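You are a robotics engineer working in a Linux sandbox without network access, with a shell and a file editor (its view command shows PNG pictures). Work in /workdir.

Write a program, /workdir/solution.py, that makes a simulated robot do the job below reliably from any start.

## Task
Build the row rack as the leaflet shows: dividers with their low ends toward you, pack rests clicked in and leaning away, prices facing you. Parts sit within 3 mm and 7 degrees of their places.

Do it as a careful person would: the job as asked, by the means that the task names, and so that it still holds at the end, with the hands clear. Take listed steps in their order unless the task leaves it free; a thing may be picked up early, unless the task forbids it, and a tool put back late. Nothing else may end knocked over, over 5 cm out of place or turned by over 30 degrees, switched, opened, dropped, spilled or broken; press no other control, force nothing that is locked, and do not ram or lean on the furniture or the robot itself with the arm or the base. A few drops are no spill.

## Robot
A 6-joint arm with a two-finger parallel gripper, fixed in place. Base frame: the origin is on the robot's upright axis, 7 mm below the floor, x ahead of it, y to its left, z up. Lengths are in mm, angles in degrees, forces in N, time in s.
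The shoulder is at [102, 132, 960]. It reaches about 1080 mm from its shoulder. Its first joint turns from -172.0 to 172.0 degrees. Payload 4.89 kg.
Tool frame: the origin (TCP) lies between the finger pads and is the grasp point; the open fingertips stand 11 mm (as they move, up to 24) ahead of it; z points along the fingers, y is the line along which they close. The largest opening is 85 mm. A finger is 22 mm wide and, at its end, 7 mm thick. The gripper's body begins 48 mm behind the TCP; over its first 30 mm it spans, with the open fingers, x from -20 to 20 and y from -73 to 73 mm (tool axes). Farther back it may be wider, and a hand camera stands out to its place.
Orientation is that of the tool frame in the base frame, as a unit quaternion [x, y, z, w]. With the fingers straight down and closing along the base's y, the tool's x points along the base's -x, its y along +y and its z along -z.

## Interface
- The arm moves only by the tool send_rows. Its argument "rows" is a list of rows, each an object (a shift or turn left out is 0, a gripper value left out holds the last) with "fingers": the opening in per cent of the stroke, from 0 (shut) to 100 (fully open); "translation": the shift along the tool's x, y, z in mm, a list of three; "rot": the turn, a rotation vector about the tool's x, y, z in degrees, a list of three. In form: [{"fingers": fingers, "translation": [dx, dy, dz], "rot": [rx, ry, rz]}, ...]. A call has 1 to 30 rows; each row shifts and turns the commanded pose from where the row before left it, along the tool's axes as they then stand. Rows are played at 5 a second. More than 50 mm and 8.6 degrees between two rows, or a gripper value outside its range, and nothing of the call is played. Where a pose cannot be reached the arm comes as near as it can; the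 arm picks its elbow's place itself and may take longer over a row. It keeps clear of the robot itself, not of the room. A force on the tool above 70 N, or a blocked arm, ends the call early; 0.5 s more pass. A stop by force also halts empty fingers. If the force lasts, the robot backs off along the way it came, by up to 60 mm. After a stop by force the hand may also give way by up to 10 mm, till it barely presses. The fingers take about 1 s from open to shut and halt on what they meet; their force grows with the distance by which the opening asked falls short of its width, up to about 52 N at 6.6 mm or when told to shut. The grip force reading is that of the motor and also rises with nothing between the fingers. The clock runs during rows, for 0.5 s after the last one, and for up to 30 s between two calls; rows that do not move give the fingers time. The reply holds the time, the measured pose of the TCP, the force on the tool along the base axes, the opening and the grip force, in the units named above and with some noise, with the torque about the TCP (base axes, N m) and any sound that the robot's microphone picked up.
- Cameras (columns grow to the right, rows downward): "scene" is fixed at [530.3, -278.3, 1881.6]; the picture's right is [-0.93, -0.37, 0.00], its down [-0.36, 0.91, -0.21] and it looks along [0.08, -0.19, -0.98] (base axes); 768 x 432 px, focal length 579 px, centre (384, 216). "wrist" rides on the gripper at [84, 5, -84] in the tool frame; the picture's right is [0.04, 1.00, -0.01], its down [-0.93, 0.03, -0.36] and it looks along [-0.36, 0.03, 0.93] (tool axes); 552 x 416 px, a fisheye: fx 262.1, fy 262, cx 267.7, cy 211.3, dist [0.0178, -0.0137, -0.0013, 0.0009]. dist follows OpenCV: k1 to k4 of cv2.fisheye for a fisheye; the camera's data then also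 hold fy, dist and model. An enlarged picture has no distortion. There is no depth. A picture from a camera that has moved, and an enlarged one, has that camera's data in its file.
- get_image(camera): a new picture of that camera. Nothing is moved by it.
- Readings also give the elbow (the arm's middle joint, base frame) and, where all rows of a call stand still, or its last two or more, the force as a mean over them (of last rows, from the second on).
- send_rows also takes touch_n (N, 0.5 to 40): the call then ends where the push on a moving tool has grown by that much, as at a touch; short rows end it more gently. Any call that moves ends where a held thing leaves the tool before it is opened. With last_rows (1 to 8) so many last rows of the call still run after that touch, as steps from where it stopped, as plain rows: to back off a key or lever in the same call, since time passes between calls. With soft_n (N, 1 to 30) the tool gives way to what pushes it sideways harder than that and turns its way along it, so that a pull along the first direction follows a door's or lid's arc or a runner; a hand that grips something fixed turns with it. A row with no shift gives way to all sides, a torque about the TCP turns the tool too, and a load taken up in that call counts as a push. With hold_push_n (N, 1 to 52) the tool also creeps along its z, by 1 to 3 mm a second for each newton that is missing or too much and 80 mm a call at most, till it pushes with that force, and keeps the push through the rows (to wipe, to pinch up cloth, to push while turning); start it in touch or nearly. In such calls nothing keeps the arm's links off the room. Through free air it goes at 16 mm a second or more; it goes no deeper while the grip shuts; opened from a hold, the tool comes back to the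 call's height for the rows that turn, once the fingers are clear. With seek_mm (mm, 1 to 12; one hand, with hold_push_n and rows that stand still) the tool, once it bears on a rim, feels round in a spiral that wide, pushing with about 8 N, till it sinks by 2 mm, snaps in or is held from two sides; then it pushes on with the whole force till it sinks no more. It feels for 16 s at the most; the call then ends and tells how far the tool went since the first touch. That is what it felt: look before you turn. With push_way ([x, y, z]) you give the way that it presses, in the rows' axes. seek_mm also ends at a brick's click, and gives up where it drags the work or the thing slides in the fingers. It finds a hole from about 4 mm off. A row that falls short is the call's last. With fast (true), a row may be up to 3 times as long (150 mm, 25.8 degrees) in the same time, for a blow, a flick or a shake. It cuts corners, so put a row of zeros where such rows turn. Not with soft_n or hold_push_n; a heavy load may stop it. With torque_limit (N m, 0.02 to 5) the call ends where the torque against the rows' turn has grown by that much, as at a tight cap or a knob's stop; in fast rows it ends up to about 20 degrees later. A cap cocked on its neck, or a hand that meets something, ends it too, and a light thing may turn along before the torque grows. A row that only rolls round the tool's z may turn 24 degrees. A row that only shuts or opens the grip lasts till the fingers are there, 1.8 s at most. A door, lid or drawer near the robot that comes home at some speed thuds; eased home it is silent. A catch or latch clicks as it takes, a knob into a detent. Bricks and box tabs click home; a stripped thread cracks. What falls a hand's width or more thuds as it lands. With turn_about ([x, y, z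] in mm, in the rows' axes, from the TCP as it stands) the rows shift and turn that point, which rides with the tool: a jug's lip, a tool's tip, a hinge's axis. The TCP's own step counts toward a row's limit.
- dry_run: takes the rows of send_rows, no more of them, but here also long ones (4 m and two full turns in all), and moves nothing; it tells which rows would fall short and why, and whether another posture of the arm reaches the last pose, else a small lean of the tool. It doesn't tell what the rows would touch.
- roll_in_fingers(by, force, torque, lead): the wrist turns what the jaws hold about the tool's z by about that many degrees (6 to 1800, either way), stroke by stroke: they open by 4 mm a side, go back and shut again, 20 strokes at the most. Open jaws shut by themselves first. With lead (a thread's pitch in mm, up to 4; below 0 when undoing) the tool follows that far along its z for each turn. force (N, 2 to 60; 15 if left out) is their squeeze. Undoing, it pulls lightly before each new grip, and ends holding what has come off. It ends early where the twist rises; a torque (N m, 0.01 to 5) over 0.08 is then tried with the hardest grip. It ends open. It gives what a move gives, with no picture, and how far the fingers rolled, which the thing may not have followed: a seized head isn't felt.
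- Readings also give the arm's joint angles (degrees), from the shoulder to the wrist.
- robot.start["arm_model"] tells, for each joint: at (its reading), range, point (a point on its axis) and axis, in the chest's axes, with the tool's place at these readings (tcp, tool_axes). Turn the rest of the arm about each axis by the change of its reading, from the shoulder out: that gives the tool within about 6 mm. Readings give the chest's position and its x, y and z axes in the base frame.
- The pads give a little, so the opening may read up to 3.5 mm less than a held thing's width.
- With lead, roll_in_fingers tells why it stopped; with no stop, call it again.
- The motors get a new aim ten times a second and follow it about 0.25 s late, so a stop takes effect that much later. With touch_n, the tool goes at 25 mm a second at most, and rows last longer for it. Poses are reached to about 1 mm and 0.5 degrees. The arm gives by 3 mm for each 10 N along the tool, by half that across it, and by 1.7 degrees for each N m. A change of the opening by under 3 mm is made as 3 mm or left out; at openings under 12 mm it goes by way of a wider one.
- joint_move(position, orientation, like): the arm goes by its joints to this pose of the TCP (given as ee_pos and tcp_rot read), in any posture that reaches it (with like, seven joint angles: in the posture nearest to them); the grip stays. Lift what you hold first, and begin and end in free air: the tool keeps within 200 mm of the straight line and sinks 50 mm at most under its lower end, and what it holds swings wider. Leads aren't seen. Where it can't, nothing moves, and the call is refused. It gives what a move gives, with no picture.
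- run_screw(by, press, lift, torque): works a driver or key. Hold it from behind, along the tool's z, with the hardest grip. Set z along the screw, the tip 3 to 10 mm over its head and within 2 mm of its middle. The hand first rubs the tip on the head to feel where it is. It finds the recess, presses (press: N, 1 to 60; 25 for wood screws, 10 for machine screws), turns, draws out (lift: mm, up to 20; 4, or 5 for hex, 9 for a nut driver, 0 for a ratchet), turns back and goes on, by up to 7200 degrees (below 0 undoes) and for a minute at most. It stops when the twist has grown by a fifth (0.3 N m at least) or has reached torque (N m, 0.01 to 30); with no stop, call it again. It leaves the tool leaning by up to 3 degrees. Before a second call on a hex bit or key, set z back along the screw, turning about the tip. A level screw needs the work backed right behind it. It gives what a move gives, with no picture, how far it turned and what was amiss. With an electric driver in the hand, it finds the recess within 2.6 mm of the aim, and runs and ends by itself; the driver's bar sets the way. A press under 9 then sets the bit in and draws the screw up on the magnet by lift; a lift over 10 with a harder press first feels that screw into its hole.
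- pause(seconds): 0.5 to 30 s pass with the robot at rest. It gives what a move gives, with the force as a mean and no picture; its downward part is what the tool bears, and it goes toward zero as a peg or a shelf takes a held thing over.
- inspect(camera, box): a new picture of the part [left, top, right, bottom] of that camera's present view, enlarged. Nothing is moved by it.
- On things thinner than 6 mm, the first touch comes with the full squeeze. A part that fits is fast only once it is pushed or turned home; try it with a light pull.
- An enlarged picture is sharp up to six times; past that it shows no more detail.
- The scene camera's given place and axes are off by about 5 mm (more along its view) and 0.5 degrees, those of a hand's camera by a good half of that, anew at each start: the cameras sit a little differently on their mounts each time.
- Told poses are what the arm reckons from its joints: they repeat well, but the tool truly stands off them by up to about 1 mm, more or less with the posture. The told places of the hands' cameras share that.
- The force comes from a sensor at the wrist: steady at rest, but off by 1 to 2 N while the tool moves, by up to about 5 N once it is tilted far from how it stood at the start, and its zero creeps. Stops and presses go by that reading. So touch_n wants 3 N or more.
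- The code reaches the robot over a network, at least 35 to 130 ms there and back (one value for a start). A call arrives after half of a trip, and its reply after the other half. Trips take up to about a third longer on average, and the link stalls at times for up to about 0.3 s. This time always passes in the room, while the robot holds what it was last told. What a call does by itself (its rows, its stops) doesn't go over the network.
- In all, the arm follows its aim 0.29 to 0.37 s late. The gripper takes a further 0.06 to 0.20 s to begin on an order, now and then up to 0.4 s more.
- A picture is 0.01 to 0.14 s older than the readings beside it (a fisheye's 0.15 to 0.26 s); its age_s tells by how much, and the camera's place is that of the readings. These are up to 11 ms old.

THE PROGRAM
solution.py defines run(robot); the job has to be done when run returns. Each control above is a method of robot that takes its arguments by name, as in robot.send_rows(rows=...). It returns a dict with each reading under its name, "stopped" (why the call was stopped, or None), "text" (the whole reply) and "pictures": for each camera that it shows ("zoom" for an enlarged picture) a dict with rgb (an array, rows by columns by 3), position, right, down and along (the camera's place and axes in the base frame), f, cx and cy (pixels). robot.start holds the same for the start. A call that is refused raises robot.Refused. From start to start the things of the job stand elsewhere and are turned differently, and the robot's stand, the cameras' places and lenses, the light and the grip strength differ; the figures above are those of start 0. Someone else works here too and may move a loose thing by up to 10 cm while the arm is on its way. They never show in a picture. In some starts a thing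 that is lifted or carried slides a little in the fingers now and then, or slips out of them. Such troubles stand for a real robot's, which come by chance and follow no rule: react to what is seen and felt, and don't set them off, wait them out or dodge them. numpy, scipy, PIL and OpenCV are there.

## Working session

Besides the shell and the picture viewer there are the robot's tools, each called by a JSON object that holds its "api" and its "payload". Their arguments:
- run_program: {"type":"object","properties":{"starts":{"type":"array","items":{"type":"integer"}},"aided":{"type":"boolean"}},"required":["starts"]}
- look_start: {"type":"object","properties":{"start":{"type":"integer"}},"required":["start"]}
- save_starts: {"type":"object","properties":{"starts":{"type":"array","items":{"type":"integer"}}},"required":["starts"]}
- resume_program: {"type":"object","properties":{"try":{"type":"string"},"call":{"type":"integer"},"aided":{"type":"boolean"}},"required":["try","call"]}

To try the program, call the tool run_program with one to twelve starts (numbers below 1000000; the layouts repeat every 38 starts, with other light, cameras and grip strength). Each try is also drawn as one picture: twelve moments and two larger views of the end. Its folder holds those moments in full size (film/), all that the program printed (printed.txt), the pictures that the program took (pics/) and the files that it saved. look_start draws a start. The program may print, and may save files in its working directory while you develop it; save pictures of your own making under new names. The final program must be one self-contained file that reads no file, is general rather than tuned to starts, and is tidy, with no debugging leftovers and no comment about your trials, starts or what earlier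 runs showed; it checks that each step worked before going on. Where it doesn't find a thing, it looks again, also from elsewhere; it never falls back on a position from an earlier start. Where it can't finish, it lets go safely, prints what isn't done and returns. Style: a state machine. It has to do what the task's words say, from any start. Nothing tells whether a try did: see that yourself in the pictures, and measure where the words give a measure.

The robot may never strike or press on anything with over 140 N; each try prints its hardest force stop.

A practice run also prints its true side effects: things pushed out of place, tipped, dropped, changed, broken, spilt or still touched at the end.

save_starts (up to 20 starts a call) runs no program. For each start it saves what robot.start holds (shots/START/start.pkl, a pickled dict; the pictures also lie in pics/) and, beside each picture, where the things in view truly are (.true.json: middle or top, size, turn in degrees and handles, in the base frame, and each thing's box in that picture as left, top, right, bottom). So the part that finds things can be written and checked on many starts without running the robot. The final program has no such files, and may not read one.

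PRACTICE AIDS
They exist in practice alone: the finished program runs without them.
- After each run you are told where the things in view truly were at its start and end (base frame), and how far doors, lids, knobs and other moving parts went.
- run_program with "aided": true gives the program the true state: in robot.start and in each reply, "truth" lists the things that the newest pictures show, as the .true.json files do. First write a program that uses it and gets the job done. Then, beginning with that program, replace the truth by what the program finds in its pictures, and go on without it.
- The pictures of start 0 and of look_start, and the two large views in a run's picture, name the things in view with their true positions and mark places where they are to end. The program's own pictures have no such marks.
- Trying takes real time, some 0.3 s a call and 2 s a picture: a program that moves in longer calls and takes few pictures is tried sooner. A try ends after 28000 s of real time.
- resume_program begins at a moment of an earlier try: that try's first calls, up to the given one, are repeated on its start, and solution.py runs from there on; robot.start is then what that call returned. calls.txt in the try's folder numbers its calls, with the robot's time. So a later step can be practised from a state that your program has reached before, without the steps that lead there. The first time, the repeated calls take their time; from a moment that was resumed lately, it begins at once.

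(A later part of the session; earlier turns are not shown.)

```bash
cd /workdir && wc -l src/*.py && cat src/10_geom.py src/20_arm.py
```

```text
  217 src/10_geom.py
  195 src/20_arm.py
  285 src/30_vision.py
  149 src/40_kit.py
  212 src/50_world.py
  122 src/60_survey.py
  154 src/65_find.py
   47 src/66_clutter.py
   88 src/67_track.py
  128 src/70_plan.py
  145 src/80_handle.py
  201 src/90_job.py
 1943 total
import collections
import enum
import functools
import itertools

import cv2
import numpy as np
from scipy import ndimage
from scipy.optimize import least_squares
from scipy.spatial import ConvexHull, KDTree
from scipy.spatial.transform import Rotation

X, Y, Z = np.eye(3)


class Trouble(Exception):
    """A step did not work out."""


class Blocked(Trouble):
    """No grip gets a part home from where it is."""


class Stuck(Trouble):
    """There is no clear way for the arm."""


class Dropped(Trouble):
    """The part is no longer between the fingers."""


# --------------------------------------------------------------------------- poses (4 x 4, mm and degrees)

def unit(v):
    v = np.asarray(v, float)
    return v / np.maximum(np.linalg.norm(v, axis=-1, keepdims=True), 1e-9)


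def dot(a, b):
    return (a * b).sum(axis=-1)


def ramp(value, zero, one):
    return np.clip((value - zero) / (one - zero), 0, 1)


def pose(rotation=None, position=(0, 0, 0)):
    T = np.eye(4)
    if rotation is not None:
        T[:3, :3] = rotation
    T[:3, 3] = position
    return T


def frame(x, z, position=(0, 0, 0)):
    return pose(np.column_stack([x, np.cross(z, x), z]), position)


def shift(x=0.0, y=0.0, z=0.0):
    return pose(None, (x, y, z))


def turn(rotvec):
    return pose(cv2.Rodrigues(np.radians(np.asarray(rotvec, float)))[0])


def rotvec_of(T):
    return Rotation.from_matrix(T[:3, :3]).as_rotvec(degrees=True)


def twist(six):
    """The pose made of a shift (first three values) and a rotation vector (next three)."""
    return shift(*six[:3]) @ turn(six[3:6])


def inverse(T):
    return np.linalg.inv(T)


def apply(T, points):
    """Points moved by one pose, or by each of a stack of poses."""
    moved = np.asarray(points, float) @ np.swapaxes(T[..., :3, :3], -1, -2)
    return moved + (T[:, None, :3, 3] if T.ndim == 3 and moved.ndim == 3 else T[..., :3, 3])


def gap(A, B):
    """Distance and angle between two poses."""
    D = inverse(A) @ B
    return np.linalg.norm(D[:3, 3]), np.degrees(np.arccos(np.clip((np.trace(D) - 2) / 2, -1, 1)))


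def blend(A, B, share):
    T = A @ turn(share * rotvec_of(inverse(A) @ B))
    T[:3, 3] = A[:3, 3] + share * (B[:3, 3] - A[:3, 3])
    return T


def heading(v):
    return np.degrees(np.arctan2(v[1], v[0]))


def levelled(T):
    return shift(*T[:3, 3]) @ turn(Z * heading(T[:3, 0]))


def angle_between(a, b):
    return np.degrees(np.arccos(np.clip(dot(unit(a), unit(b)), -1, 1)))


def grid(x, y, z):
    return np.array(list(itertools.product(x, y, z)), float)


def disc(radius, step):
    """Level offsets within a radius."""
    steps = np.arange(-(radius // step), radius // step + 1) * step
    offsets = grid(steps, steps, [0])
    return offsets[np.linalg.norm(offsets, axis=1) <= radius]


# --------------------------------------------------------------------------- shapes

def block(cx, cy, length, width, z):
    return grid((cx - length / 2, cx + length / 2), (cy - width / 2, cy + width / 2), z)


def rim(cx, cy, length, width, z):
    return block(cx, cy, length, width, (z,))[[0, 1, 3, 2]]


def rounded(corners):
    """Outline of a convex polygon given as (x, y, corner radius)."""
    corners = np.array(corners, float)
    outline = []
    for i, (x, y, radius) in enumerate(corners):
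        here = np.array([x, y])
        a, b = unit(corners[i - 1, :2] - here), unit(corners[(i + 1) % len(corners), :2] - here)
        half = np.arccos(a @ b) / 2
        centre = here + unit(a + b) * radius / np.sin(half)
        first, last = (here + d * radius / np.tan(half) - centre for d in (a, b))
        outline += [centre + radius * unit(first + t * (last - first)) for t in np.linspace(0, 1, 5 if radius else 1)]
    return np.array(outline)


class Shape:
    """Convex solids with holes in their tops, and points along the edges that a camera can make out."""

    def __init__(self, solids, rims=(), spacing=3.0, scale=1.0):
        self.scale = scale
        self.solids = [scale * np.asarray(solid, float) for solid in solids]
        self.rims = [scale * loop for loop in rims]
        self.corners = np.vstack(self.solids)
        self.middle = (self.corners.min(axis=0) + self.corners.max(axis=0)) / 2
        self.radius = np.linalg.norm(self.corners - self.middle, axis=1).max()
        self.planes, edges = [], []
        for solid in self.solids:
            hull = ConvexHull(solid)
            self.planes.append(np.unique(hull.equations.round(5), axis=0))
            for i, j in ((i, j) for i, row in enumerate(hull.neighbors) for j in row if j > i):
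                first, second = hull.equations[i, :3], hull.equations[j, :3]
                if first @ second < 0.9999:
                    a, b = np.intersect1d(hull.simplices[i], hull.simplices[j])
                    edges.append((solid[a], solid[b], first, second))
        for loop in self.rims:
            edges += [(a, b, Z, unit(np.cross(b - a, Z))) for a, b in zip(loop, np.roll(loop, -1, axis=0))]
        rows = []
        for a, b, first, second in edges:
            count = int(round(np.linalg.norm(b - a) / spacing))
            rows += [(a + (b - a) * (i + 0.5) / count, unit(b - a), first, second) for i in range(count)]
        self.points, self.tangents, self.side_a, self.side_b = (np.array(column) for column in zip(*rows))
        self.sharp = dot(self.side_a, self.side_b) < 0.85
        self.on_top = np.maximum(self.side_a[:, 2], self.side_b[:, 2]) > 0.999

    def distance(self, points):
        """About how far points (in the shape's frame) lie outside the shape; negative inside."""
        return np.min([(points @ p[:, :3].T + p[:, 3]).max(axis=-1) for p in self.planes], axis=0)

    def hides(self, eye, points, grow=-0.15):
        """Which points (in the shape's frame) the shape hides from the eye."""
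        hidden = False
        for planes in self.planes:
            start = points @ planes[:, :3].T + planes[:, 3] - grow
            slope = (eye - points) @ planes[:, :3].T + 1e-9
            cross = -start / slope
            enter = np.where(slope < 0, cross, 0).max(axis=-1, initial=0)
            leave = np.where(slope > 0, cross, 1).min(axis=-1)
            hidden = hidden | ((enter < leave) & (leave < 1))
        return hidden

    def salience(self, eye):
        """How well each edge point shows from the eye: 1 on an outline, less on a crease, 0 if hidden."""
        sight = unit(eye - self.points)
        a, b = dot(sight, self.side_a), dot(sight, self.side_b)
        shown = (np.maximum(a, b) > 0) & ~self.hides(eye, self.points)
        return shown * np.where(np.minimum(a, b) < 0, 1.0, 0.4 * self.sharp)


class Thing:
    """A shape at a pose."""

    def __init__(self, shape, T):
        self.shape, self.T = shape, T

    @property
    def middle(self):
        return apply(self.T, self.shape.middle)

    @property
    def corners(self):
        return apply(self.T, self.shape.corners)

    def hides(self, eye, points, grow=0.3):
        eye, points = (apply(inverse(self.T), p) for p in (eye, points))
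        near = np.linalg.norm(np.cross(unit(points - eye), self.shape.middle - eye), axis=-1) < self.shape.radius + grow
        if near.any():
            near[near] = self.shape.hides(eye, points[near], grow)
        return near


# --------------------------------------------------------------------------- the arm and the hand

STROKE = 85.0                 # largest opening of the fingers
PAD = 22.0                    # width of a finger
CLEARANCE = 12.0              # how much wider than a part the fingers are opened
ROW_MM, ROW_DEG = 40.0, 7.5   # longest step of one row
LINK_RADIUS = 62.0            # spheres of this size wrap the forearm and the wrist
STAND = (92, 215, -174)       # the front top corner of the robot's stand, from its first joint
GIVE = (0.2, 0.2, 0.45)       # how far the arm gives along the tool's axes, in mm for each newton
STILL = {"translation": [0, 0, 0]}


class Kinematics:
    """Closed-form kinematics of the six-joint arm, elbow up, for stacks of poses; lengths from the arm model."""

    def __init__(self, start):
        model = start["arm_model"]
        points = np.delete(np.array(model["point"], float), 2, axis=0) + start["chest position"]
        axes = unit(np.delete(np.array(model["axis"], float), 2, axis=0))
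        tcp = np.array(model["tcp"]) + start["chest position"]
        self.origin = points[0]
        self.upper, self.fore = (np.linalg.norm(np.cross(points[i + 1] - points[i], axes[1])) for i in (1, 2))
        self.side = (points[4] - self.origin) @ axes[1]
        self.link = abs((tcp - points[4]) @ axes[4])
        self.tool = (tcp - points[4]) @ axes[5]
        self.low, self.high = np.delete(np.array(model["range"], float), 2, axis=0).T + [[2.5], [-2.5]]
        self.low[::2], self.high[::2] = (-102, 14, 18), (102, 157, 162)   # facing ahead, neither stretched nor folded

    @staticmethod
    def _axes(q1, pitch):
        out = np.cos(q1)[:, None] * X + np.sin(q1)[:, None] * Y
        return out, np.cross(Z, out), out * np.cos(pitch)[:, None] - Z * np.sin(pitch)[:, None]

    def _links(self, q):
        q1, q2, q3, q4 = np.radians(q[:, :4]).T
        out, across, link = self._axes(q1, q2 + q3 - q4)
        elbow = self.origin + self.upper * (out * np.sin(q2)[:, None] + Z * np.cos(q2)[:, None])
        wrist = elbow + self.fore * (out * np.sin(q2 + q3)[:, None] + Z * np.cos(q2 + q3)[:, None])
        return elbow, wrist, across, link

    def forward(self, q):
        _, wrist, across, link = self._links(q)
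        q5, q6 = np.radians(q[:, 4:]).T[..., None]
        z = across * np.cos(q5) - np.cross(link, across) * np.sin(q5)
        x = -link * np.cos(q6) - np.cross(z, link) * np.sin(q6)
        tcp = wrist + self.side * across + self.link * link + self.tool * z
        return np.array([frame(*row) for row in zip(x, z, tcp)])

    def solve(self, poses):
        """Joint angles for tool poses, and the degrees left to the nearest limit (negative: out of reach)."""
        x, y, z, tcp = np.moveaxis(poses[:, :3], 2, 0)
        centre = tcp - self.tool * z - self.origin
        radius = np.maximum(np.hypot(centre[:, 0], centre[:, 1]), self.side)
        q1 = np.arctan2(centre[:, 1], centre[:, 0]) - np.arcsin(self.side / radius)
        pitch = np.arctan2(-z[:, 0] * np.cos(q1) - z[:, 1] * np.sin(q1), -z[:, 2])
        out, across, link = self._axes(q1, pitch)
        wrist = centre - self.link * link - self.side * across
        far, up = dot(wrist, out), wrist[:, 2]
        bend = np.clip((far ** 2 + up ** 2 - self.upper ** 2 - self.fore ** 2) / (2 * self.upper * self.fore), -1, 1)
        q3 = np.arccos(bend)
        q2 = np.arctan2(far, up) - np.arctan2(self.fore * np.sin(q3), self.upper + self.fore * bend)
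        q5, q6 = np.arccos(np.clip(dot(z, across), -1, 1)), np.arctan2(dot(y, link), -dot(x, link))
        q = np.degrees(np.column_stack([q1, q2, q3, q2 + q3 - pitch, q5, q6]))
        off_stand = [np.linalg.norm(np.maximum(np.column_stack([p[:, 0], np.abs(p[:, 1]), p[:, 2]]) - STAND, 0), axis=1)
                     for p in (wrist, centre, tcp - self.origin)]
        off_forearm = np.maximum(225 - q[:, 3], 138 - q[:, 4])
        off_wrist = 144 + 20 * np.sin(q6 - np.radians(53)) ** 2 - q[:, 4]
        off_body = np.minimum(np.min(off_stand, axis=0) - 88, far - 160) / 3
        return q, np.min([*(q - self.low).T, *(self.high - q).T, off_forearm, off_wrist, off_body], axis=0)

    def spheres(self, q):
        """Centres of the spheres along the forearm and the wrist."""
        elbow, wrist, across, link = self._links(q)
        centres = [elbow + t * (wrist - elbow) for t in np.linspace(0, 1, 7)]
        centres += [wrist + 0.5 * self.side * across]
        centres += [wrist + self.side * across + t * self.link * link for t in (0, 0.5, 1)]
        return np.stack(centres, axis=1)


def tip_ahead(opening):
    """How far the fingertips stand ahead of the TCP."""
    return np.sqrt(57.15 ** 2 - (opening / 2 - 5.3) ** 2) - 32.6


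class Hand:
    """The gripper's outline in the tool frame, with the fingers anywhere between two openings."""

    def __init__(self, camera, narrow, wide):
        def fingers(profile):
            return [[(s * x, side * (opening / 2 + y), tip_ahead(opening) - back)
                     for opening in (narrow, wide) for x, y, back in profile for s in (-1, 1)] for side in (-1, 1)]

        pads = fingers([(11, 0, 0), (11, 7, 0), (11, 0, 38), (11, 7, 38)])
        backs = fingers([(7.5, 7, 5), (7.5, 13, 11), (7.5, 7, 50), (7.5, 31, 45), (7.5, 33, 52)])
        links = fingers([(19.5, 0, 41), (19.5, 5, 37), (19.5, 13, 38), (13.5, 32, 45), (19.5, 0, 52)])
        links = [np.vstack([link, grid((-19.5, 19.5), (side * 8, side * 68), [-85])])
                 for link, side in zip(links, (-1, 1))]
        ring = np.radians(np.arange(0, 360, 22.5))
        body = [[(r * np.cos(a), r * np.sin(a), z) for a in ring for r, z in ((43, -80), (43, -190), (46, -290))],
                np.vstack([block(0, 0, 60, 50, [-48]), block(0, 0, 86, 70, [-56, -80])]),
                grid((-55, -30), (-14, 14), (-115, -74)),
                grid((30, camera[0] + 24), (camera[1] - 17, camera[1] + 17), (camera[2] - 30, camera[2] + 9))]
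        self.shape = Shape(pads + backs + links + body, spacing=50)
        near, far = Shape(pads + backs, spacing=4), Shape(links + body, spacing=14)
        self.finger_points, self.body_points = (np.vstack([s.points, s.corners]) for s in (near, far))


class Arm:
    """Sends the tool along poses and keeps the newest readings."""

    def __init__(self, robot):
        self.robot = robot
        self.kinematics = Kinematics(robot.start)
        self.heard = ""
        self.read(robot.start)
        self.aim, self.doubt = self.tool, 0.0   # the commanded pose, and how little it is to be trusted
        self.bad_poses = []                     # where the hand has failed to take or to put a part
        self.camera = inverse(self.tool) @ camera_pose(robot.start["pictures"]["wrist"])
        self._hand = functools.lru_cache(None)(functools.partial(Hand, self.camera[:3, 3]))

    def hand(self, narrow, wide=None):
        return self._hand(round(narrow), round(narrow if wide is None else wide))

    def read(self, reply):
        self.tool = pose(Rotation.from_quat(reply["tcp_rot"]).as_matrix(), reply["ee_pos"])
        self.joints = np.delete(np.array(reply["joint angles"], float), 2)
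        self.force = np.array(reply.get("mean force", reply["force"]), float)
        self.opening = reply["opening"]
        self.stopped = reply.get("stopped") or ""
        self.heard += str(reply.get("heard", ""))

    def send(self, rows, **options):
        try:
            reply = self.robot.send_rows(rows=rows, **options)
        except self.robot.Refused as refusal:
            raise Trouble(f"a move was refused ({refusal})") from refusal
        self.read(reply)
        if self.stopped or "hold_push_n" in options or "out of reach" in reply["text"]:
            self.aim, self.doubt = self.tool, 1.0
        if "left the tool" in self.stopped:
            raise Dropped("the part slipped out of the fingers")
        if "out of reach" in reply["text"] and "hold_push_n" not in options:
            raise Trouble("the arm fell short of its aim")
        if self.stopped and not options:
            raise Trouble(f"the arm was {self.stopped}")

    def rows(self, poses):
        steps = [inverse(before) @ after for before, after in zip([self.aim, *poses], poses)]
        return [{"translation": step[:3, 3].tolist(), "rot": rotvec_of(step).tolist()} for step in steps]

    def can_follow(self, poses):
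        return "fall short" not in self.robot.dry_run(rows=self.rows(poses[::-1 - len(poses) // 30][::-1]))["text"]

    def follow(self, poses, opening=None, settle=2, **options):
        """Passes through the poses, one row each, and tells whether a touch ended the move."""
        rows = self.rows(poses)
        if opening is not None:
            rows[0]["fingers"] = 100 * min(opening / STROKE, 1.0)
        rows += [STILL] * settle
        for i in range(0, len(rows), 30):
            self.send(rows[i:i + 30], **options)
            if self.stopped:
                return True
            self.aim = poses[:i + 30][-1]
        return False

    def steps(self, start, end, mm=ROW_MM):
        distance, angle = gap(start, end)
        count = int(max(distance / mm, angle / ROW_DEG)) + 1
        return [blend(start, end, (i + 1) / count) for i in range(count)]

    def line(self, T, mm=15.0, **options):
        return self.follow(self.steps(self.aim, T, mm), **options)

    def nudge(self, offset, mm=15.0, **options):
        return self.line(shift(*offset) @ self.aim, mm, **options)

    def push(self, way, newtons, **options):
        self.send([STILL] * 5, hold_push_n=newtons, push_way=(way @ self.tool[:3, :3]).tolist(), **options)

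    def ease(self, free):
        """Backs off till the force is about the one read in free air."""
        for _ in range(4):
            if np.linalg.norm(self.force - free) > 2.5:
                self.nudge(self.tool[:3, :3] @ (GIVE * ((self.force - free) @ self.tool[:3, :3])))

    def settle_aim(self):
        """In free air the tool stands where it is commanded, so its readings correct a doubtful aim."""
        self.aim = blend(self.aim, self.tool, self.doubt)
        self.doubt /= 1 + self.doubt

    def grip(self, opening):
        self.send([{"fingers": 100 * min(opening / STROKE, 1.0)}])
```

```bash
cd /workdir && cat src/40_kit.py src/50_world.py
```

```text
# --------------------------------------------------------------------------- the kit
# Sizes at scale 1. The base's and the board's frames lie at the middle of the base's top as the kit is laid out:
# x to the right, y away from the builder. A part's frame lies at the middle of its foot, with z up when it is fitted.

PITCH = 101.15
PLATE = 3.9
SLOT_DEPTH = 10.0
MAT_TOP, TABLE_TOP, HOLDER_TOP, HOLDER_FLOOR = -17.0, -26.0, -4.8, -14.3
DIVIDER_SLOTS = [((i - 1.5) * PITCH, 3.25) for i in range(4)]
FENCE_SLOTS = [((i - 1) * PITCH, -51.75) for i in range(3)]
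SOCKETS = [((i - 1) * PITCH, 18.5) for i in range(3)]
REST_HOLDERS = [(233.7, -152.5), (233.7, 62.0), (-233.7, 62.0)]
DIVIDER_HOLDERS = [(side * 233.7 + step, -61.9) for side in (-1, 1) for step in (-23.85, 23.85)]
FENCE_HOLDERS = [((i - 1) * 119.2, -143.3) for i in range(3)]
TABLE = (-470.0, -420.0), (700.0, 270.0)
LEAFLET_FOOT, LEAFLET_SLOPE, LEAFLET_SIZE = (0.0, 135.0, -20.0), 60.0, (420.0, 305.0)
DRAWN_FENCES = [[(x + 32.2 * i, 69 - 8 * i, 0) for x in (-173.5, -39.5)] for i in range(3)]   # in its last drawings


def base_shape(scale):
    holes = [(DIVIDER_SLOTS, 4.4, 95.7), (FENCE_SLOTS, 88.6, 4.4), (SOCKETS, 19.4, 13.5)]
    return Shape([block(0, 0, 324.4, 126.2, (MAT_TOP, 0))],
                 [rim(*at, length, width, 0) for places, length, width in holes for at in places], 3.0, scale)


def board_shape(scale):
    solids = [block(0, -33.5, 591, 295.6, (TABLE_TOP, MAT_TOP)), block(*FENCE_HOLDERS[1], 352.4, 21, (MAT_TOP, -2.2))]
    solids += [block(side * 233.7, -61.9, 76.3, 114.1, (MAT_TOP, -1.1)) for side in (-1, 1)]
    solids += [block(*at, 42, 34.2, (MAT_TOP, HOLDER_TOP)) for at in REST_HOLDERS]
    return Shape(solids, [rim(*at, 19.6, 13.8, HOLDER_TOP) for at in REST_HOLDERS], 4.0, scale)


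def leaflet_shape(width, scale):
    return Shape([block(0, LEAFLET_SIZE[1] / 2, width, LEAFLET_SIZE[1], (-2, 0))], (), 6.0, scale)


def plate_shape(corners, scale):
    return Shape([[(x, y, z) for x, z in rounded(corners) for y in (-PLATE / 2, PLATE / 2)]], (), 2.5, scale)


def brightness(rgb):
    return ramp(rgb.min(axis=-1), 60, 170)


def anything(rgb):
    return np.full(rgb.shape[:-1], UNSEEN)


def chroma(rgb):
    """Colour without brightness, as a complex number: the angle is the hue, the size the saturation."""
    return rgb @ np.exp(2j * np.pi * np.arange(3) / 3) / (rgb.max(axis=-1) + 12)


def paperiness(rgb):
    return ramp(rgb.min(axis=-1), 40, 80) * ramp(np.abs(chroma(rgb)), 0.16, 0.08)


def greyness(rgb):
    """Grey, but neither white like the base nor greenish like the board."""
    colour = chroma(rgb)
    green = np.real(colour / np.exp(2.4j))
    return ramp(rgb.max(axis=-1), 215, 170) * ramp(np.abs(colour), 0.3, 0.15) * ramp(green, 0.09, 0.045)


def blackness(rgb):
    return ramp(rgb.max(axis=-1), 150, 50) * greyness(rgb)


def hue_likeness(colour):
    return lambda rgb: ramp(np.abs(np.angle(chroma(rgb) / colour, deg=True)), 48, 18) * ramp(np.abs(chroma(rgb)), 0.15, 0.35)


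class Kind:
    """A kind of part: its shape, the ways it lies on a flat top, and the ways to grip it."""

    def __init__(self, name, shape, arm):
        self.name, self.shape, self.arm = name, shape, arm
        self.probes = np.vstack([shape.corners, shape.points[::6]])
        self.grips, self.widths, self.costs = np.zeros((0, 4, 4)), np.zeros(0), np.zeros(0)
        self.lying = []
        self.turned_over = turn(Z * 180)   # turned like this, the part looks much the same

    def lies_on(self, *sides):
        """Notes the poses in which the part lies on those faces of its hull that look most nearly to the sides."""
        faces = ConvexHull(self.shape.corners).equations
        for side in sides:
            down = faces[np.argmax(faces[:, :3] @ side), :3]
            T = inverse(frame(unit(np.cross(down, Z if abs(down[2]) < 0.9 else Y)), -down, self.shape.middle))
            self.lying.append(shift(z=-apply(T, self.shape.corners)[:, 2].min()) @ T)

    def add_grips(self, closing, width, way, anchors, depths, swing, cost=0.0, by_edges=False):
        """Adds grips that come in along a way, or swung off it, and reach some depth past an anchor point."""
        scale = self.shape.scale
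        hand, pad = self.arm.hand(scale * width + CLEARANCE), grid(range(-10, 11, 2), [0], range(-30, 0))
        found = []
        for anchor, depth, angle, side in itertools.product(anchors, depths, range(-swing, swing + 1, 8), (-1, 1)):
            z, tilt = apply(turn(closing * angle), unit(way)), np.radians(abs(angle))
            tip = scale * np.array(anchor) + z * (scale * depth - PAD / 2 * np.sin(tilt)) / np.cos(tilt)
            if by_edges:   # only the foremost corners of the pads touch the part
                tip = scale * np.array(anchor) + way * depth + np.cross(closing, z) * np.sign(angle) * PAD / 2
            at_tip = frame(np.cross(side * closing, z), z, tip)
            grip = at_tip @ shift(z=-tip_ahead(scale * width))
            area = 2 * np.sum(self.shape.distance(apply(at_tip, pad)) < 0)
            if (by_edges or area >= 100) and hand.shape.distance(apply(inverse(grip), self.probes)).min() > 2:
                found.append((grip, scale * width, cost + 40 * ramp(area, 420, 60) ** 2))
        old = (self.grips, self.widths, self.costs)
        self.grips, self.widths, self.costs = (np.concatenate(pair) for pair in zip(old, zip(*found)))


def rest_kind(scale, arm):
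    """A wedge that leans toward +y, on a foot with a tenon under it."""
    wedge = [(x, y, z) for x in (-16.75, 16.75) for y, z in ((-11.8, 17.6), (11.8, 17.6), (14.8, 78.3), (6.9, 78.3))]
    tenon = np.vstack([block(0, 0, 19, 13.3, (1.9, 10)), block(0, 0, 17, 11.3, [0.4])])
    kind = Kind("pack rest", Shape([wedge, block(0, 0, 33.6, 29.8, (10, 17.6)), tenon], (), 2.0, scale), arm)
    front, back = unit((0, -0.94, 0.33)), unit((0, 1, 0.02))
    kind.lies_on(front, back, X, -X)
    kind.turned_over = shift(y=-2.5) @ turn(180 * unit((0, 0.15, 1))) @ shift(y=2.5)
    for way in (front, back):
        kind.add_grips(X, 33.6, way, [(0, 2.5, 38), (0, 4.5, 47)], (6.5, 4), 72)
        kind.add_grips(X, 33.6, way, [(0, 0, 16), (0, 1.5, 28)], (7, 3, 0, -3, -6), 56, 5)
    kind.add_grips(X, 33.6, -Z, [(0, 4, 55)], (13,), 40)
    kind.add_grips(unit((0, 1, -0.16)), 18.5, X, [(0, 3.8, 46)], (10,), 64, 40)
    kind.add_grips(unit((0, 1, -0.16)), 18.5, -X, [(0, 3.8, 46)], (10,), 64, 40)
    return kind


def divider_kind(scale, arm):
    """A plate whose low end is at -x."""
    outline = [(-47.6, 0, 0), (47.6, 0, 0), (47.6, 71, 7.5), (19, 71, 15), (-47.6, 33.8, 3.5)]
    kind = Kind("divider", plate_shape(outline, scale), arm)
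    kind.lies_on(Y, -Y)
    kind.add_grips(Y, PLATE, -Z, [(-8, 0, 42), (8, 0, 50), (28, 0, 56)], (11, 4), 56)
    for way in (Y, -Y):
        kind.add_grips(Z, 71, way, [(31, 0, 35.5)], (1.2,), 48, 40, True)
    return kind


def fence_kind(scale, arm):
    """A plate whose price is on the face at -y."""
    kind = Kind("fence", plate_shape([(-43.6, 0, 0), (43.6, 0, 0), (43.6, 44, 5), (-43.6, 44, 5)], scale), arm)
    kind.lies_on(Y, -Y)
    kind.turned_over = np.eye(4)   # its outline doesn't tell its faces apart
    kind.add_grips(Y, PLATE, -Z, [(0, 0, 33)], (10, 4), 48)
    kind.add_grips(Y, PLATE, -Z, [(-26, 0, 33), (26, 0, 33)], (10, 4), 56, 8)
    for way in (Y, -Y):
        kind.add_grips(Z, 44, way, [(-27, 0, 22), (27, 0, 22)], (1.2,), 48, 40, True)
    return kind


# --------------------------------------------------------------------------- what stands where

MARGINS = (0.0, 1.5, 3.0, 6.0, 9.0, 15.0)   # sideways clearances that are told apart
BODY_LEVEL = 3                              # the hand's body always keeps at least this one of them
TALLEST = 125.0                             # what has not been looked at is taken to be this high
BACK_WALL = 320.0                           # nothing goes farther back than the leaflet's top
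HEADROOM, HEADROOM_FROM = 570.0, -60.0      # the arm stays this low over the back of the table


class Terrain:
    """The heights of all that stands on the table, mapped in the board's frame."""
    CELL, LOW, HIGH = 1.5, np.array([-720.0, -600.0]), np.array([840.0, 420.0])

    def __init__(self, board, table, things, clutter=()):
        self.into = inverse(board)
        heights = np.full(self.cells(self.HIGH) + 1, table, np.float32)
        clutter = apply(self.into, np.reshape(clutter, (-1, 3)))
        np.maximum.at(heights, tuple(self.cells(clutter).T), clutter[:, 2])
        heights = cv2.morphologyEx(cv2.dilate(heights, None), cv2.MORPH_CLOSE, np.ones((25, 25)))
        heights[:, self.cells(np.array([0, BACK_WALL]))[1]:] = 2000
        for thing in things:
            for solid in thing.shape.solids:
                self.add(heights, apply(self.into @ thing.T, solid))
        self.levels = [cv2.dilate(heights, cv2.getStructuringElement(cv2.MORPH_ELLIPSE, (size, size)))
                       for size in (2 * int(margin / self.CELL) + 1 for margin in MARGINS)]
        reach = np.hypot(*np.mgrid[-5:6, -5:6]) * 8 * self.CELL
        self.for_links = ndimage.grey_dilation(self.levels[-1][::8, ::8], footprint=reach < LINK_RADIUS,
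                                               structure=np.sqrt(np.maximum(LINK_RADIUS ** 2 - reach ** 2, 0)))

    def cells(self, points):
        return ((np.clip(points[..., :2], self.LOW, self.HIGH) - self.LOW) / self.CELL + 0.5).astype(int)

    def add(self, heights, corners):
        cells = self.cells(corners)
        low, high = cells.min(axis=0), cells.max(axis=0) + 1
        covered = np.zeros(high - low, np.uint8)
        cv2.fillConvexPoly(covered, cv2.convexHull((cells - low)[:, ::-1].astype(np.int32)), 1)
        inside = np.argwhere(covered) + low
        planes = ConvexHull(corners).equations
        planes = planes[planes[:, 2] > 0.15]
        top = (-((inside * self.CELL + self.LOW) @ planes[:, :2].T + planes[:, 3]) / planes[:, 2]).min(axis=1)
        heights[tuple(inside.T)] = np.maximum(heights[tuple(inside.T)], top)

    def above(self, points, level=0):
        """How high points are over the heights within one of the margins."""
        points = apply(self.into, points)
        cells = self.cells(points)
        return points[..., 2] - self.levels[level][cells[..., 0], cells[..., 1]]

    def clears_links(self, spheres):
        spheres = apply(self.into, spheres)
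        cells = self.cells(spheres) // 8
        low_enough = (spheres[..., 2] + LINK_RADIUS < HEADROOM) | (spheres[..., 1] + LINK_RADIUS < HEADROOM_FROM)
        return np.all(low_enough & (spheres[..., 2] > self.for_links[cells[..., 0], cells[..., 1]] + 5), axis=-1)

    def room(self, poses, hand):
        """The widest margin that the hand keeps at each pose; negative where it would hit something."""
        room, alive = np.full(len(poses), -1.0), np.arange(len(poses))
        for level, margin in enumerate(MARGINS):
            alive = alive[self.above(apply(poses[alive], hand.finger_points), level).min(axis=1) > 0]
            if level == 0 or level > BODY_LEVEL:
                alive = alive[self.above(apply(poses[alive], hand.body_points), max(level, BODY_LEVEL)).min(axis=1) > 2]
            room[alive] = margin
        return room


class Part(Thing):
    """A part of the kit; its pose is None while it is held or lost."""

    def __init__(self, kind, likeness, homes):
        super().__init__(kind.shape, None)
        self.kind, self.likeness, self.homes = kind, likeness, homes
        self.home = None        # the one of its homes that it has been seen to sit in
        self.last_spot = None   # where it was when it got lost
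        self.haunts = []        # poses to look at first if it is lost
        self.clicked = False    # whether a pack rest has been pressed home where it now is
        self.price_seen = 0.0   # how much evidence there is that a fence stands this way round
        self.tries = 0          # takes and mishaps
        self.blocked = 0        # how often no way was found to take it


class World:
    """All that is known of the table."""

    def __init__(self, base, scale):
        self.scale = scale
        self.base = Thing(base_shape(scale), base)
        self.board = Thing(board_shape(scale), levelled(base))
        self.leaflet = Thing(leaflet_shape(850, 1.08), self.on_board(*LEAFLET_FOOT) @ turn(X * LEAFLET_SLOPE))
        self.parts = []
        self.clutter = None   # points on things that don't belong to the kit, once they have been looked for

    def on_board(self, x, y, z):
        return self.board.T @ shift(*self.scale * np.array([x, y, z]))

    def on_base(self, x, y, z):
        return self.base.T @ shift(*self.scale * np.array([x, y, z]))

    def ground(self, points):
        """The points on the table, the board or the base under some points."""
        bare = Terrain(self.board.T, TABLE_TOP * self.scale, [self.board, self.base])
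        return points - np.outer(bare.above(points, BODY_LEVEL), Z)

    def things(self, but=None):
        return [t for t in (self.board, self.base, self.leaflet, *self.parts) if t is not but and t.T is not None]

    def terrain(self, but=None):
        if self.clutter is None:
            return Terrain(self.board.T, TALLEST, [self.leaflet])
        return Terrain(self.board.T, TABLE_TOP * self.scale, self.things(but), self.clutter)


# --------------------------------------------------------------------------- getting about

LIFTS = (0, 25, 50, 80, 120, 170)   # how far the hand may rise at the beginning and sink at the end of a way
ARCHES = (0, 6, 12)                 # by how many degrees the shoulder may raise the arm in between


class Mover:
    """Takes the hand, and what it holds, clear of everything to a pose or to a place to look from."""

    def __init__(self, arm, eyes):
        self.arm, self.eyes, self.kinematics = arm, eyes, arm.kinematics
        self.world = None
        self.load = None   # the held part, with its pose in the tool frame

    def swing(self, start, end, arch=0):
        """Poses, a row apart, by which the joints turn evenly from one pose to another."""
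        def path(count):
            raised = np.outer(np.sin(np.linspace(0, np.pi, count)), (0, arch, 0, arch, 0, 0))
            return self.kinematics.forward(np.linspace(*self.kinematics.solve(np.array([start, end]))[0], count) - raised)

        poses = path(13)
        longest = np.max([np.divide(gap(a, b), (ROW_MM, ROW_DEG)) for a, b in zip(poses, poses[1:])])
        return list(path(int(12 * longest) + 2))

    def airy(self, poses, hand, terrain, height=15.0, least_spare=1.0):
        """At which poses the arm, the hand and its load are well clear of everything."""
        points = [hand.finger_points, hand.body_points]
        if self.load:
            points.append(apply(self.load.T, self.load.shape.points))
        q, spare = self.kinematics.solve(poses)
        clear = terrain.above(apply(poses, np.vstack(points)), len(MARGINS) - 1).min(axis=1) > height
        return clear & (spare > least_spare) & terrain.clears_links(self.kinematics.spheres(q))

    def routes(self, start, goal, hand, terrain):
        """Clear ways up, across and down from one pose to another, the lowest first."""
        needs = hand, terrain, 10.0, min(self.kinematics.solve(start[None])[1][0], 0) - 1.5
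        for arch, (first, last) in itertools.product(ARCHES, sorted(itertools.product(LIFTS, LIFTS), key=sum)):
            up, over = shift(z=first) @ start, shift(z=last) @ goal
            if self.airy(np.array([up, over]), *needs).all():
                path = self.swing(up, over, arch)
                between = [blend(a, b, 0.5) for a, b in zip(path, path[1:])]
                if self.airy(np.array([*path, *between]), *needs).all():
                    rise = self.arm.steps(start, up, 25) + [up] if first else []
                    sink = [over] + self.arm.steps(over, goal, 25) if last else []
                    yield [*rise, *path[1:], *sink]

    def travel(self, goals, opening=None):
        """Goes to the first of the goals to which there is a way."""
        hand = self.arm.hand(*sorted((self.arm.opening, opening or self.arm.opening)))
        terrain = self.world and self.world.terrain()
        for goal in goals:
            paths = self.routes(self.arm.aim, goal, hand, terrain) if terrain else [self.swing(self.arm.aim, goal)[1:]]
            path = next(filter(self.arm.can_follow, itertools.islice(paths, 12)), None)
            if path:
                self.arm.follow(path, opening, settle=3)
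                self.arm.settle_aim()
                return
        raise Stuck("there is no clear way for the arm")

    def park(self):
        """Draws the arm back to where it leaves the scene camera the freest view of the table."""
        camera, origin = self.eyes.scene_camera, self.kinematics.origin
        if self.world:
            height, watched = self.world.board.T[2, 3] + 190, apply(self.world.board.T, disc(1, 0.25) * (450, 300, 0))
        else:
            height = self.arm.aim[2, 3]
            watched = camera[:3, 3] + camera[:3, 2] * (height - 300 - camera[2, 3]) / camera[2, 2] + disc(300, 75)
        ahead = heading(watched.mean(axis=0) - origin)
        poses = np.array([shift(*origin[:2], height) @ turn(Z * (ahead + aside)) @ frame(-X, -Z, X * radius)
                          for aside in range(-30, 61, 10) for radius in (340, 400)])
        q, spare = self.kinematics.solve(poses)
        links = self.kinematics.spheres(q)[:, :, None] - camera[:3, 3]
        freedom = np.minimum(angle_between(links, watched - camera[:3, 3]), 10).mean(axis=(1, 2))
        order = np.argsort(1e-4 * np.abs(q - self.arm.joints).max(axis=1) - freedom * (spare > 0))
        self.travel(poses[order])

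    def look_at(self, target, distance, earlier=(), like=None, facing=None, but=None):
        """Brings the wrist camera before a point: from a new side, near the tool pose like, or off an edge-on face."""
        board, camera = self.world.board.T, self.arm.camera
        poses = []
        for yaw, lean, aside in itertools.product(range(0, 360, 15), (0, 18, 36), (-0.4, 0, 0.4)):
            T = board @ turn(Z * yaw) @ frame(X, -Z) @ turn(-Y * lean)
            poses.append(shift(*target - apply(T @ camera, distance * unit((aside, -0.25, 1)))) @ T)
        poses = np.array(poses)
        poses = poses[self.airy(poses, self.arm.hand(STROKE), self.world.terrain())]
        q, spare = self.kinematics.solve(poses)
        eyes = (poses @ camera)[:, :3, 3]
        wish = self.kinematics.solve((self.arm.aim if like is None else like)[None])[0]
        cost = np.abs(q - wish).max(axis=1) + 0.2 * np.abs(q - wish).sum(axis=1) + 60 * ramp(spare, 8, 0)
        for view in earlier:
            cost += 400 * ramp(angle_between(eyes - target, view.eye - target), 40, 0)
        if facing is not None:
            cost += 600 * ramp(np.abs(unit(eyes - target) @ facing), 0.33, 0)
        probes = target + grid((-15, 15), (-15, 15), (0, 10))
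        for thing in self.world.things(but):
            if thing in self.world.parts and np.linalg.norm(thing.middle - target) < 150:
                cost += [150 * thing.hides(eye, probes).mean() for eye in eyes]
        self.travel(poses[np.argsort(cost)[:6]], None if self.load else STROKE)
```

```bash
cd /workdir && cat src/70_plan.py
```

```text
# --------------------------------------------------------------------------- planning how a part gets home
# A part that can't be set in with the grip that lifts it is put down on the way and taken anew: one hop each time.

HOVER = 40.0      # how far off a grip or a place the hand stops to look
HOP_COST = 70.0
LEANS = (0, -7, 7, -14, 14)   # a loose part squares itself up to fingers that lean this much


class Place:
    """A pose for a part on the base or the board, sunk some depth into a hole."""

    def __init__(self, host, at, orientation, depth):
        scale = host.shape.scale
        self.host, self.local, self.depth = host, shift(*scale * np.array(at)) @ orientation, scale * depth

    @property
    def T(self):
        return self.host.T @ self.local

    @property
    def up(self):
        return self.host.T[:3, 2]


def kit_parts(world, arm, colours):
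    """The parts, with the places where each may sit, in the order of the leaflet's steps."""
    def homes(holes, yaw):
        return [Place(world.base, (*at, -SLOT_DEPTH), turn(Z * yaw), SLOT_DEPTH) for at in holes]

    rest, divider, fence = (kind(world.scale, arm) for kind in (rest_kind, divider_kind, fence_kind))
    sockets, slots = homes(SOCKETS, 0), homes(DIVIDER_SLOTS, 90)
    return [*(Part(rest, blackness, sockets) for _ in sockets), *(Part(divider, greyness, slots) for _ in slots),
            *(Part(fence, hue_likeness(colour), [home]) for colour, home in zip(colours, homes(FENCE_SLOTS, 0)))]


def stopovers(world, kind):
    """Groups of places to put a part down on its way; from each group it can go on to an earlier one."""
    board, flips = world.board, [np.eye(4), turn(Z * 180)]
    if kind.name == "pack rest":
        groups = [[Place(board, (*at, HOLDER_TOP - SLOT_DEPTH), flip, SLOT_DEPTH) for at in REST_HOLDERS for flip in flips],
                  [Place(world.base, (*at, -SLOT_DEPTH), flips[1], SLOT_DEPTH) for at in SOCKETS]]
    else:
        slots = [(at, flip @ turn(Z * 90)) for at in DIVIDER_HOLDERS for flip in flips]
        slots += [(at, flip) for at in FENCE_HOLDERS for flip in flips if kind.name == "fence"]
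        half = kind.shape.corners[:, 0].max()
        ends = [shift(-7, 0, half) @ turn(-Y * 90)] if kind.name == "divider" else [
            shift(-side * kind.shape.middle[2], 0, half) @ turn(Y * side * 90) for side in (-1, 1)]
        groups = [[Place(board, (*at, HOLDER_FLOOR), along @ stance, 12.3) for at, along in slots for stance in stances]
                  for stances in ([np.eye(4)], ends)]
    spots = sorted(grid(range(-150, 251, 100), (-240, -300), [TABLE_TOP]).tolist(), key=lambda at: abs(at[0] - 100))
    return groups + [[Place(board, at, turn(Z * yaw) @ lying, 0) for yaw in range(0, 360, 30) for lying in kind.lying]
                     for at in spots]


def way_out(tools):
    """The direction nearest to straight up in which open fingers leave a part."""
    closing = tools[..., :3, 1]
    return unit(Z - closing * closing[..., 2:])


def leaned(angle):
    """Leans the hand toward one of its fingers, about their tips."""
    return shift(z=17 - 0.3 * abs(angle)) @ turn(X * angle) @ shift(z=-17)


def grip_costs(arm, terrain, kind, T, wanted, lean=0):
    """How awkward each of the wanted grips is on a part at pose T; infinite where the hand can't get there."""
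    costs = np.full(len(kind.grips), np.inf)
    tools = T @ kind.grips @ leaned(lean)
    wanted = wanted & (tools[:, 2, 2] < 0.05) & (np.abs(tools[:, 2, 1]) < 0.8)
    for width in np.unique(kind.widths[wanted]):
        chosen = np.flatnonzero(wanted & (kind.widths == width))
        hand, cost = arm.hand(width, width + CLEARANCE), np.zeros(len(costs))
        for distance in (0, HOVER / 2, HOVER + 20):
            poses = tools[chosen]
            poses[:, :3, 3] += distance * way_out(poses)
            q, spare = arm.kinematics.solve(poses)
            good = (spare > 0) & terrain.clears_links(arm.kinematics.spheres(q))
            chosen, poses, spare = chosen[good], poses[good], spare[good]
            room = terrain.room(poses, hand)
            own = arm.hand(width + CLEARANCE).shape.distance(apply(inverse(poses) @ T, kind.probes))
            cost[chosen] = np.maximum(cost[chosen], 50 * ramp(room, 9, 0) ** 2 + 30 * ramp(spare, 6, 0))
            chosen = chosen[(room >= 0) & (own.min(axis=1, initial=9) > 1)]
        costs[chosen] = cost[chosen] + 0.15 * angle_between(tools[chosen, :3, 2], -Z)
    for off in (inverse(bad) @ tools for bad in arm.bad_poses):
        costs += 40 * ramp(np.linalg.norm(off[:, :3, 3], axis=1) + 0.5 * angle_between(off[:, :3, 2], Z), 30, 0)
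    return costs


def vacant(terrain, shape, place):
    """Whether nothing but its host is where a part would be at a place."""
    points = apply(place.T, shape.points)
    proud = apply(place.local, shape.points)[:, 2]
    proud = proud - proud.min() - place.depth
    return terrain.above(points[proud > -0.5], 2 if place.depth else len(MARGINS) - 1).min() > -2.5


def plan_hop(arm, world, part, takes):
    """The grip and the place of the first hop on the cheapest way home, given what each grip costs to take now."""
    kind, terrain = part.kind, world.terrain(but=part)
    homes = [home for home in part.homes if all(other.home is not home for other in world.parts)]
    homes.sort(key=lambda home: gap(home.T, arm.tool if part.T is None else part.T)[0])
    onward, targets = np.full(len(takes), np.inf), np.full(len(takes), None)
    for stage, group in enumerate([homes, *stopovers(world, kind)]):
        if np.min(takes + onward) < (min(stage, 3) + 0.3) * 1.3 * HOP_COST:
            break
        known = onward.copy()
        for rank, place in enumerate(group):
            if stage == 0 or vacant(terrain, kind.shape, place):
                wanted = np.isfinite(takes) | np.isfinite(known) | (place.depth > 0)
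                here = grip_costs(arm, terrain, kind, place.T, wanted)
                here = here + kind.costs + (HOP_COST + np.min(here + known) if stage else 5 * rank)
                targets[here < onward], onward = place, np.minimum(here, onward)
    best = np.argmin(takes + onward)
    return (best, targets[best]) if np.isfinite(takes[best] + onward[best]) else None


def plan_take(arm, world, part):
    """The tool pose and the grip with which to take a part, and the place to take it to."""
    kind, terrain = part.kind, world.terrain(but=part)
    takes = np.array([grip_costs(arm, terrain, kind, part.T, True, lean) + 8 * abs(lean) for lean in LEANS])
    hop = plan_hop(arm, world, part, takes.min(axis=0)) if np.isfinite(takes).any() else None
    if hop is None:
        raise Blocked(f"there is no way to take the {kind.name} home")
    grip, place = hop
    return part.T @ kind.grips[grip] @ leaned(LEANS[np.argmin(takes[:, grip])]), grip, place
```

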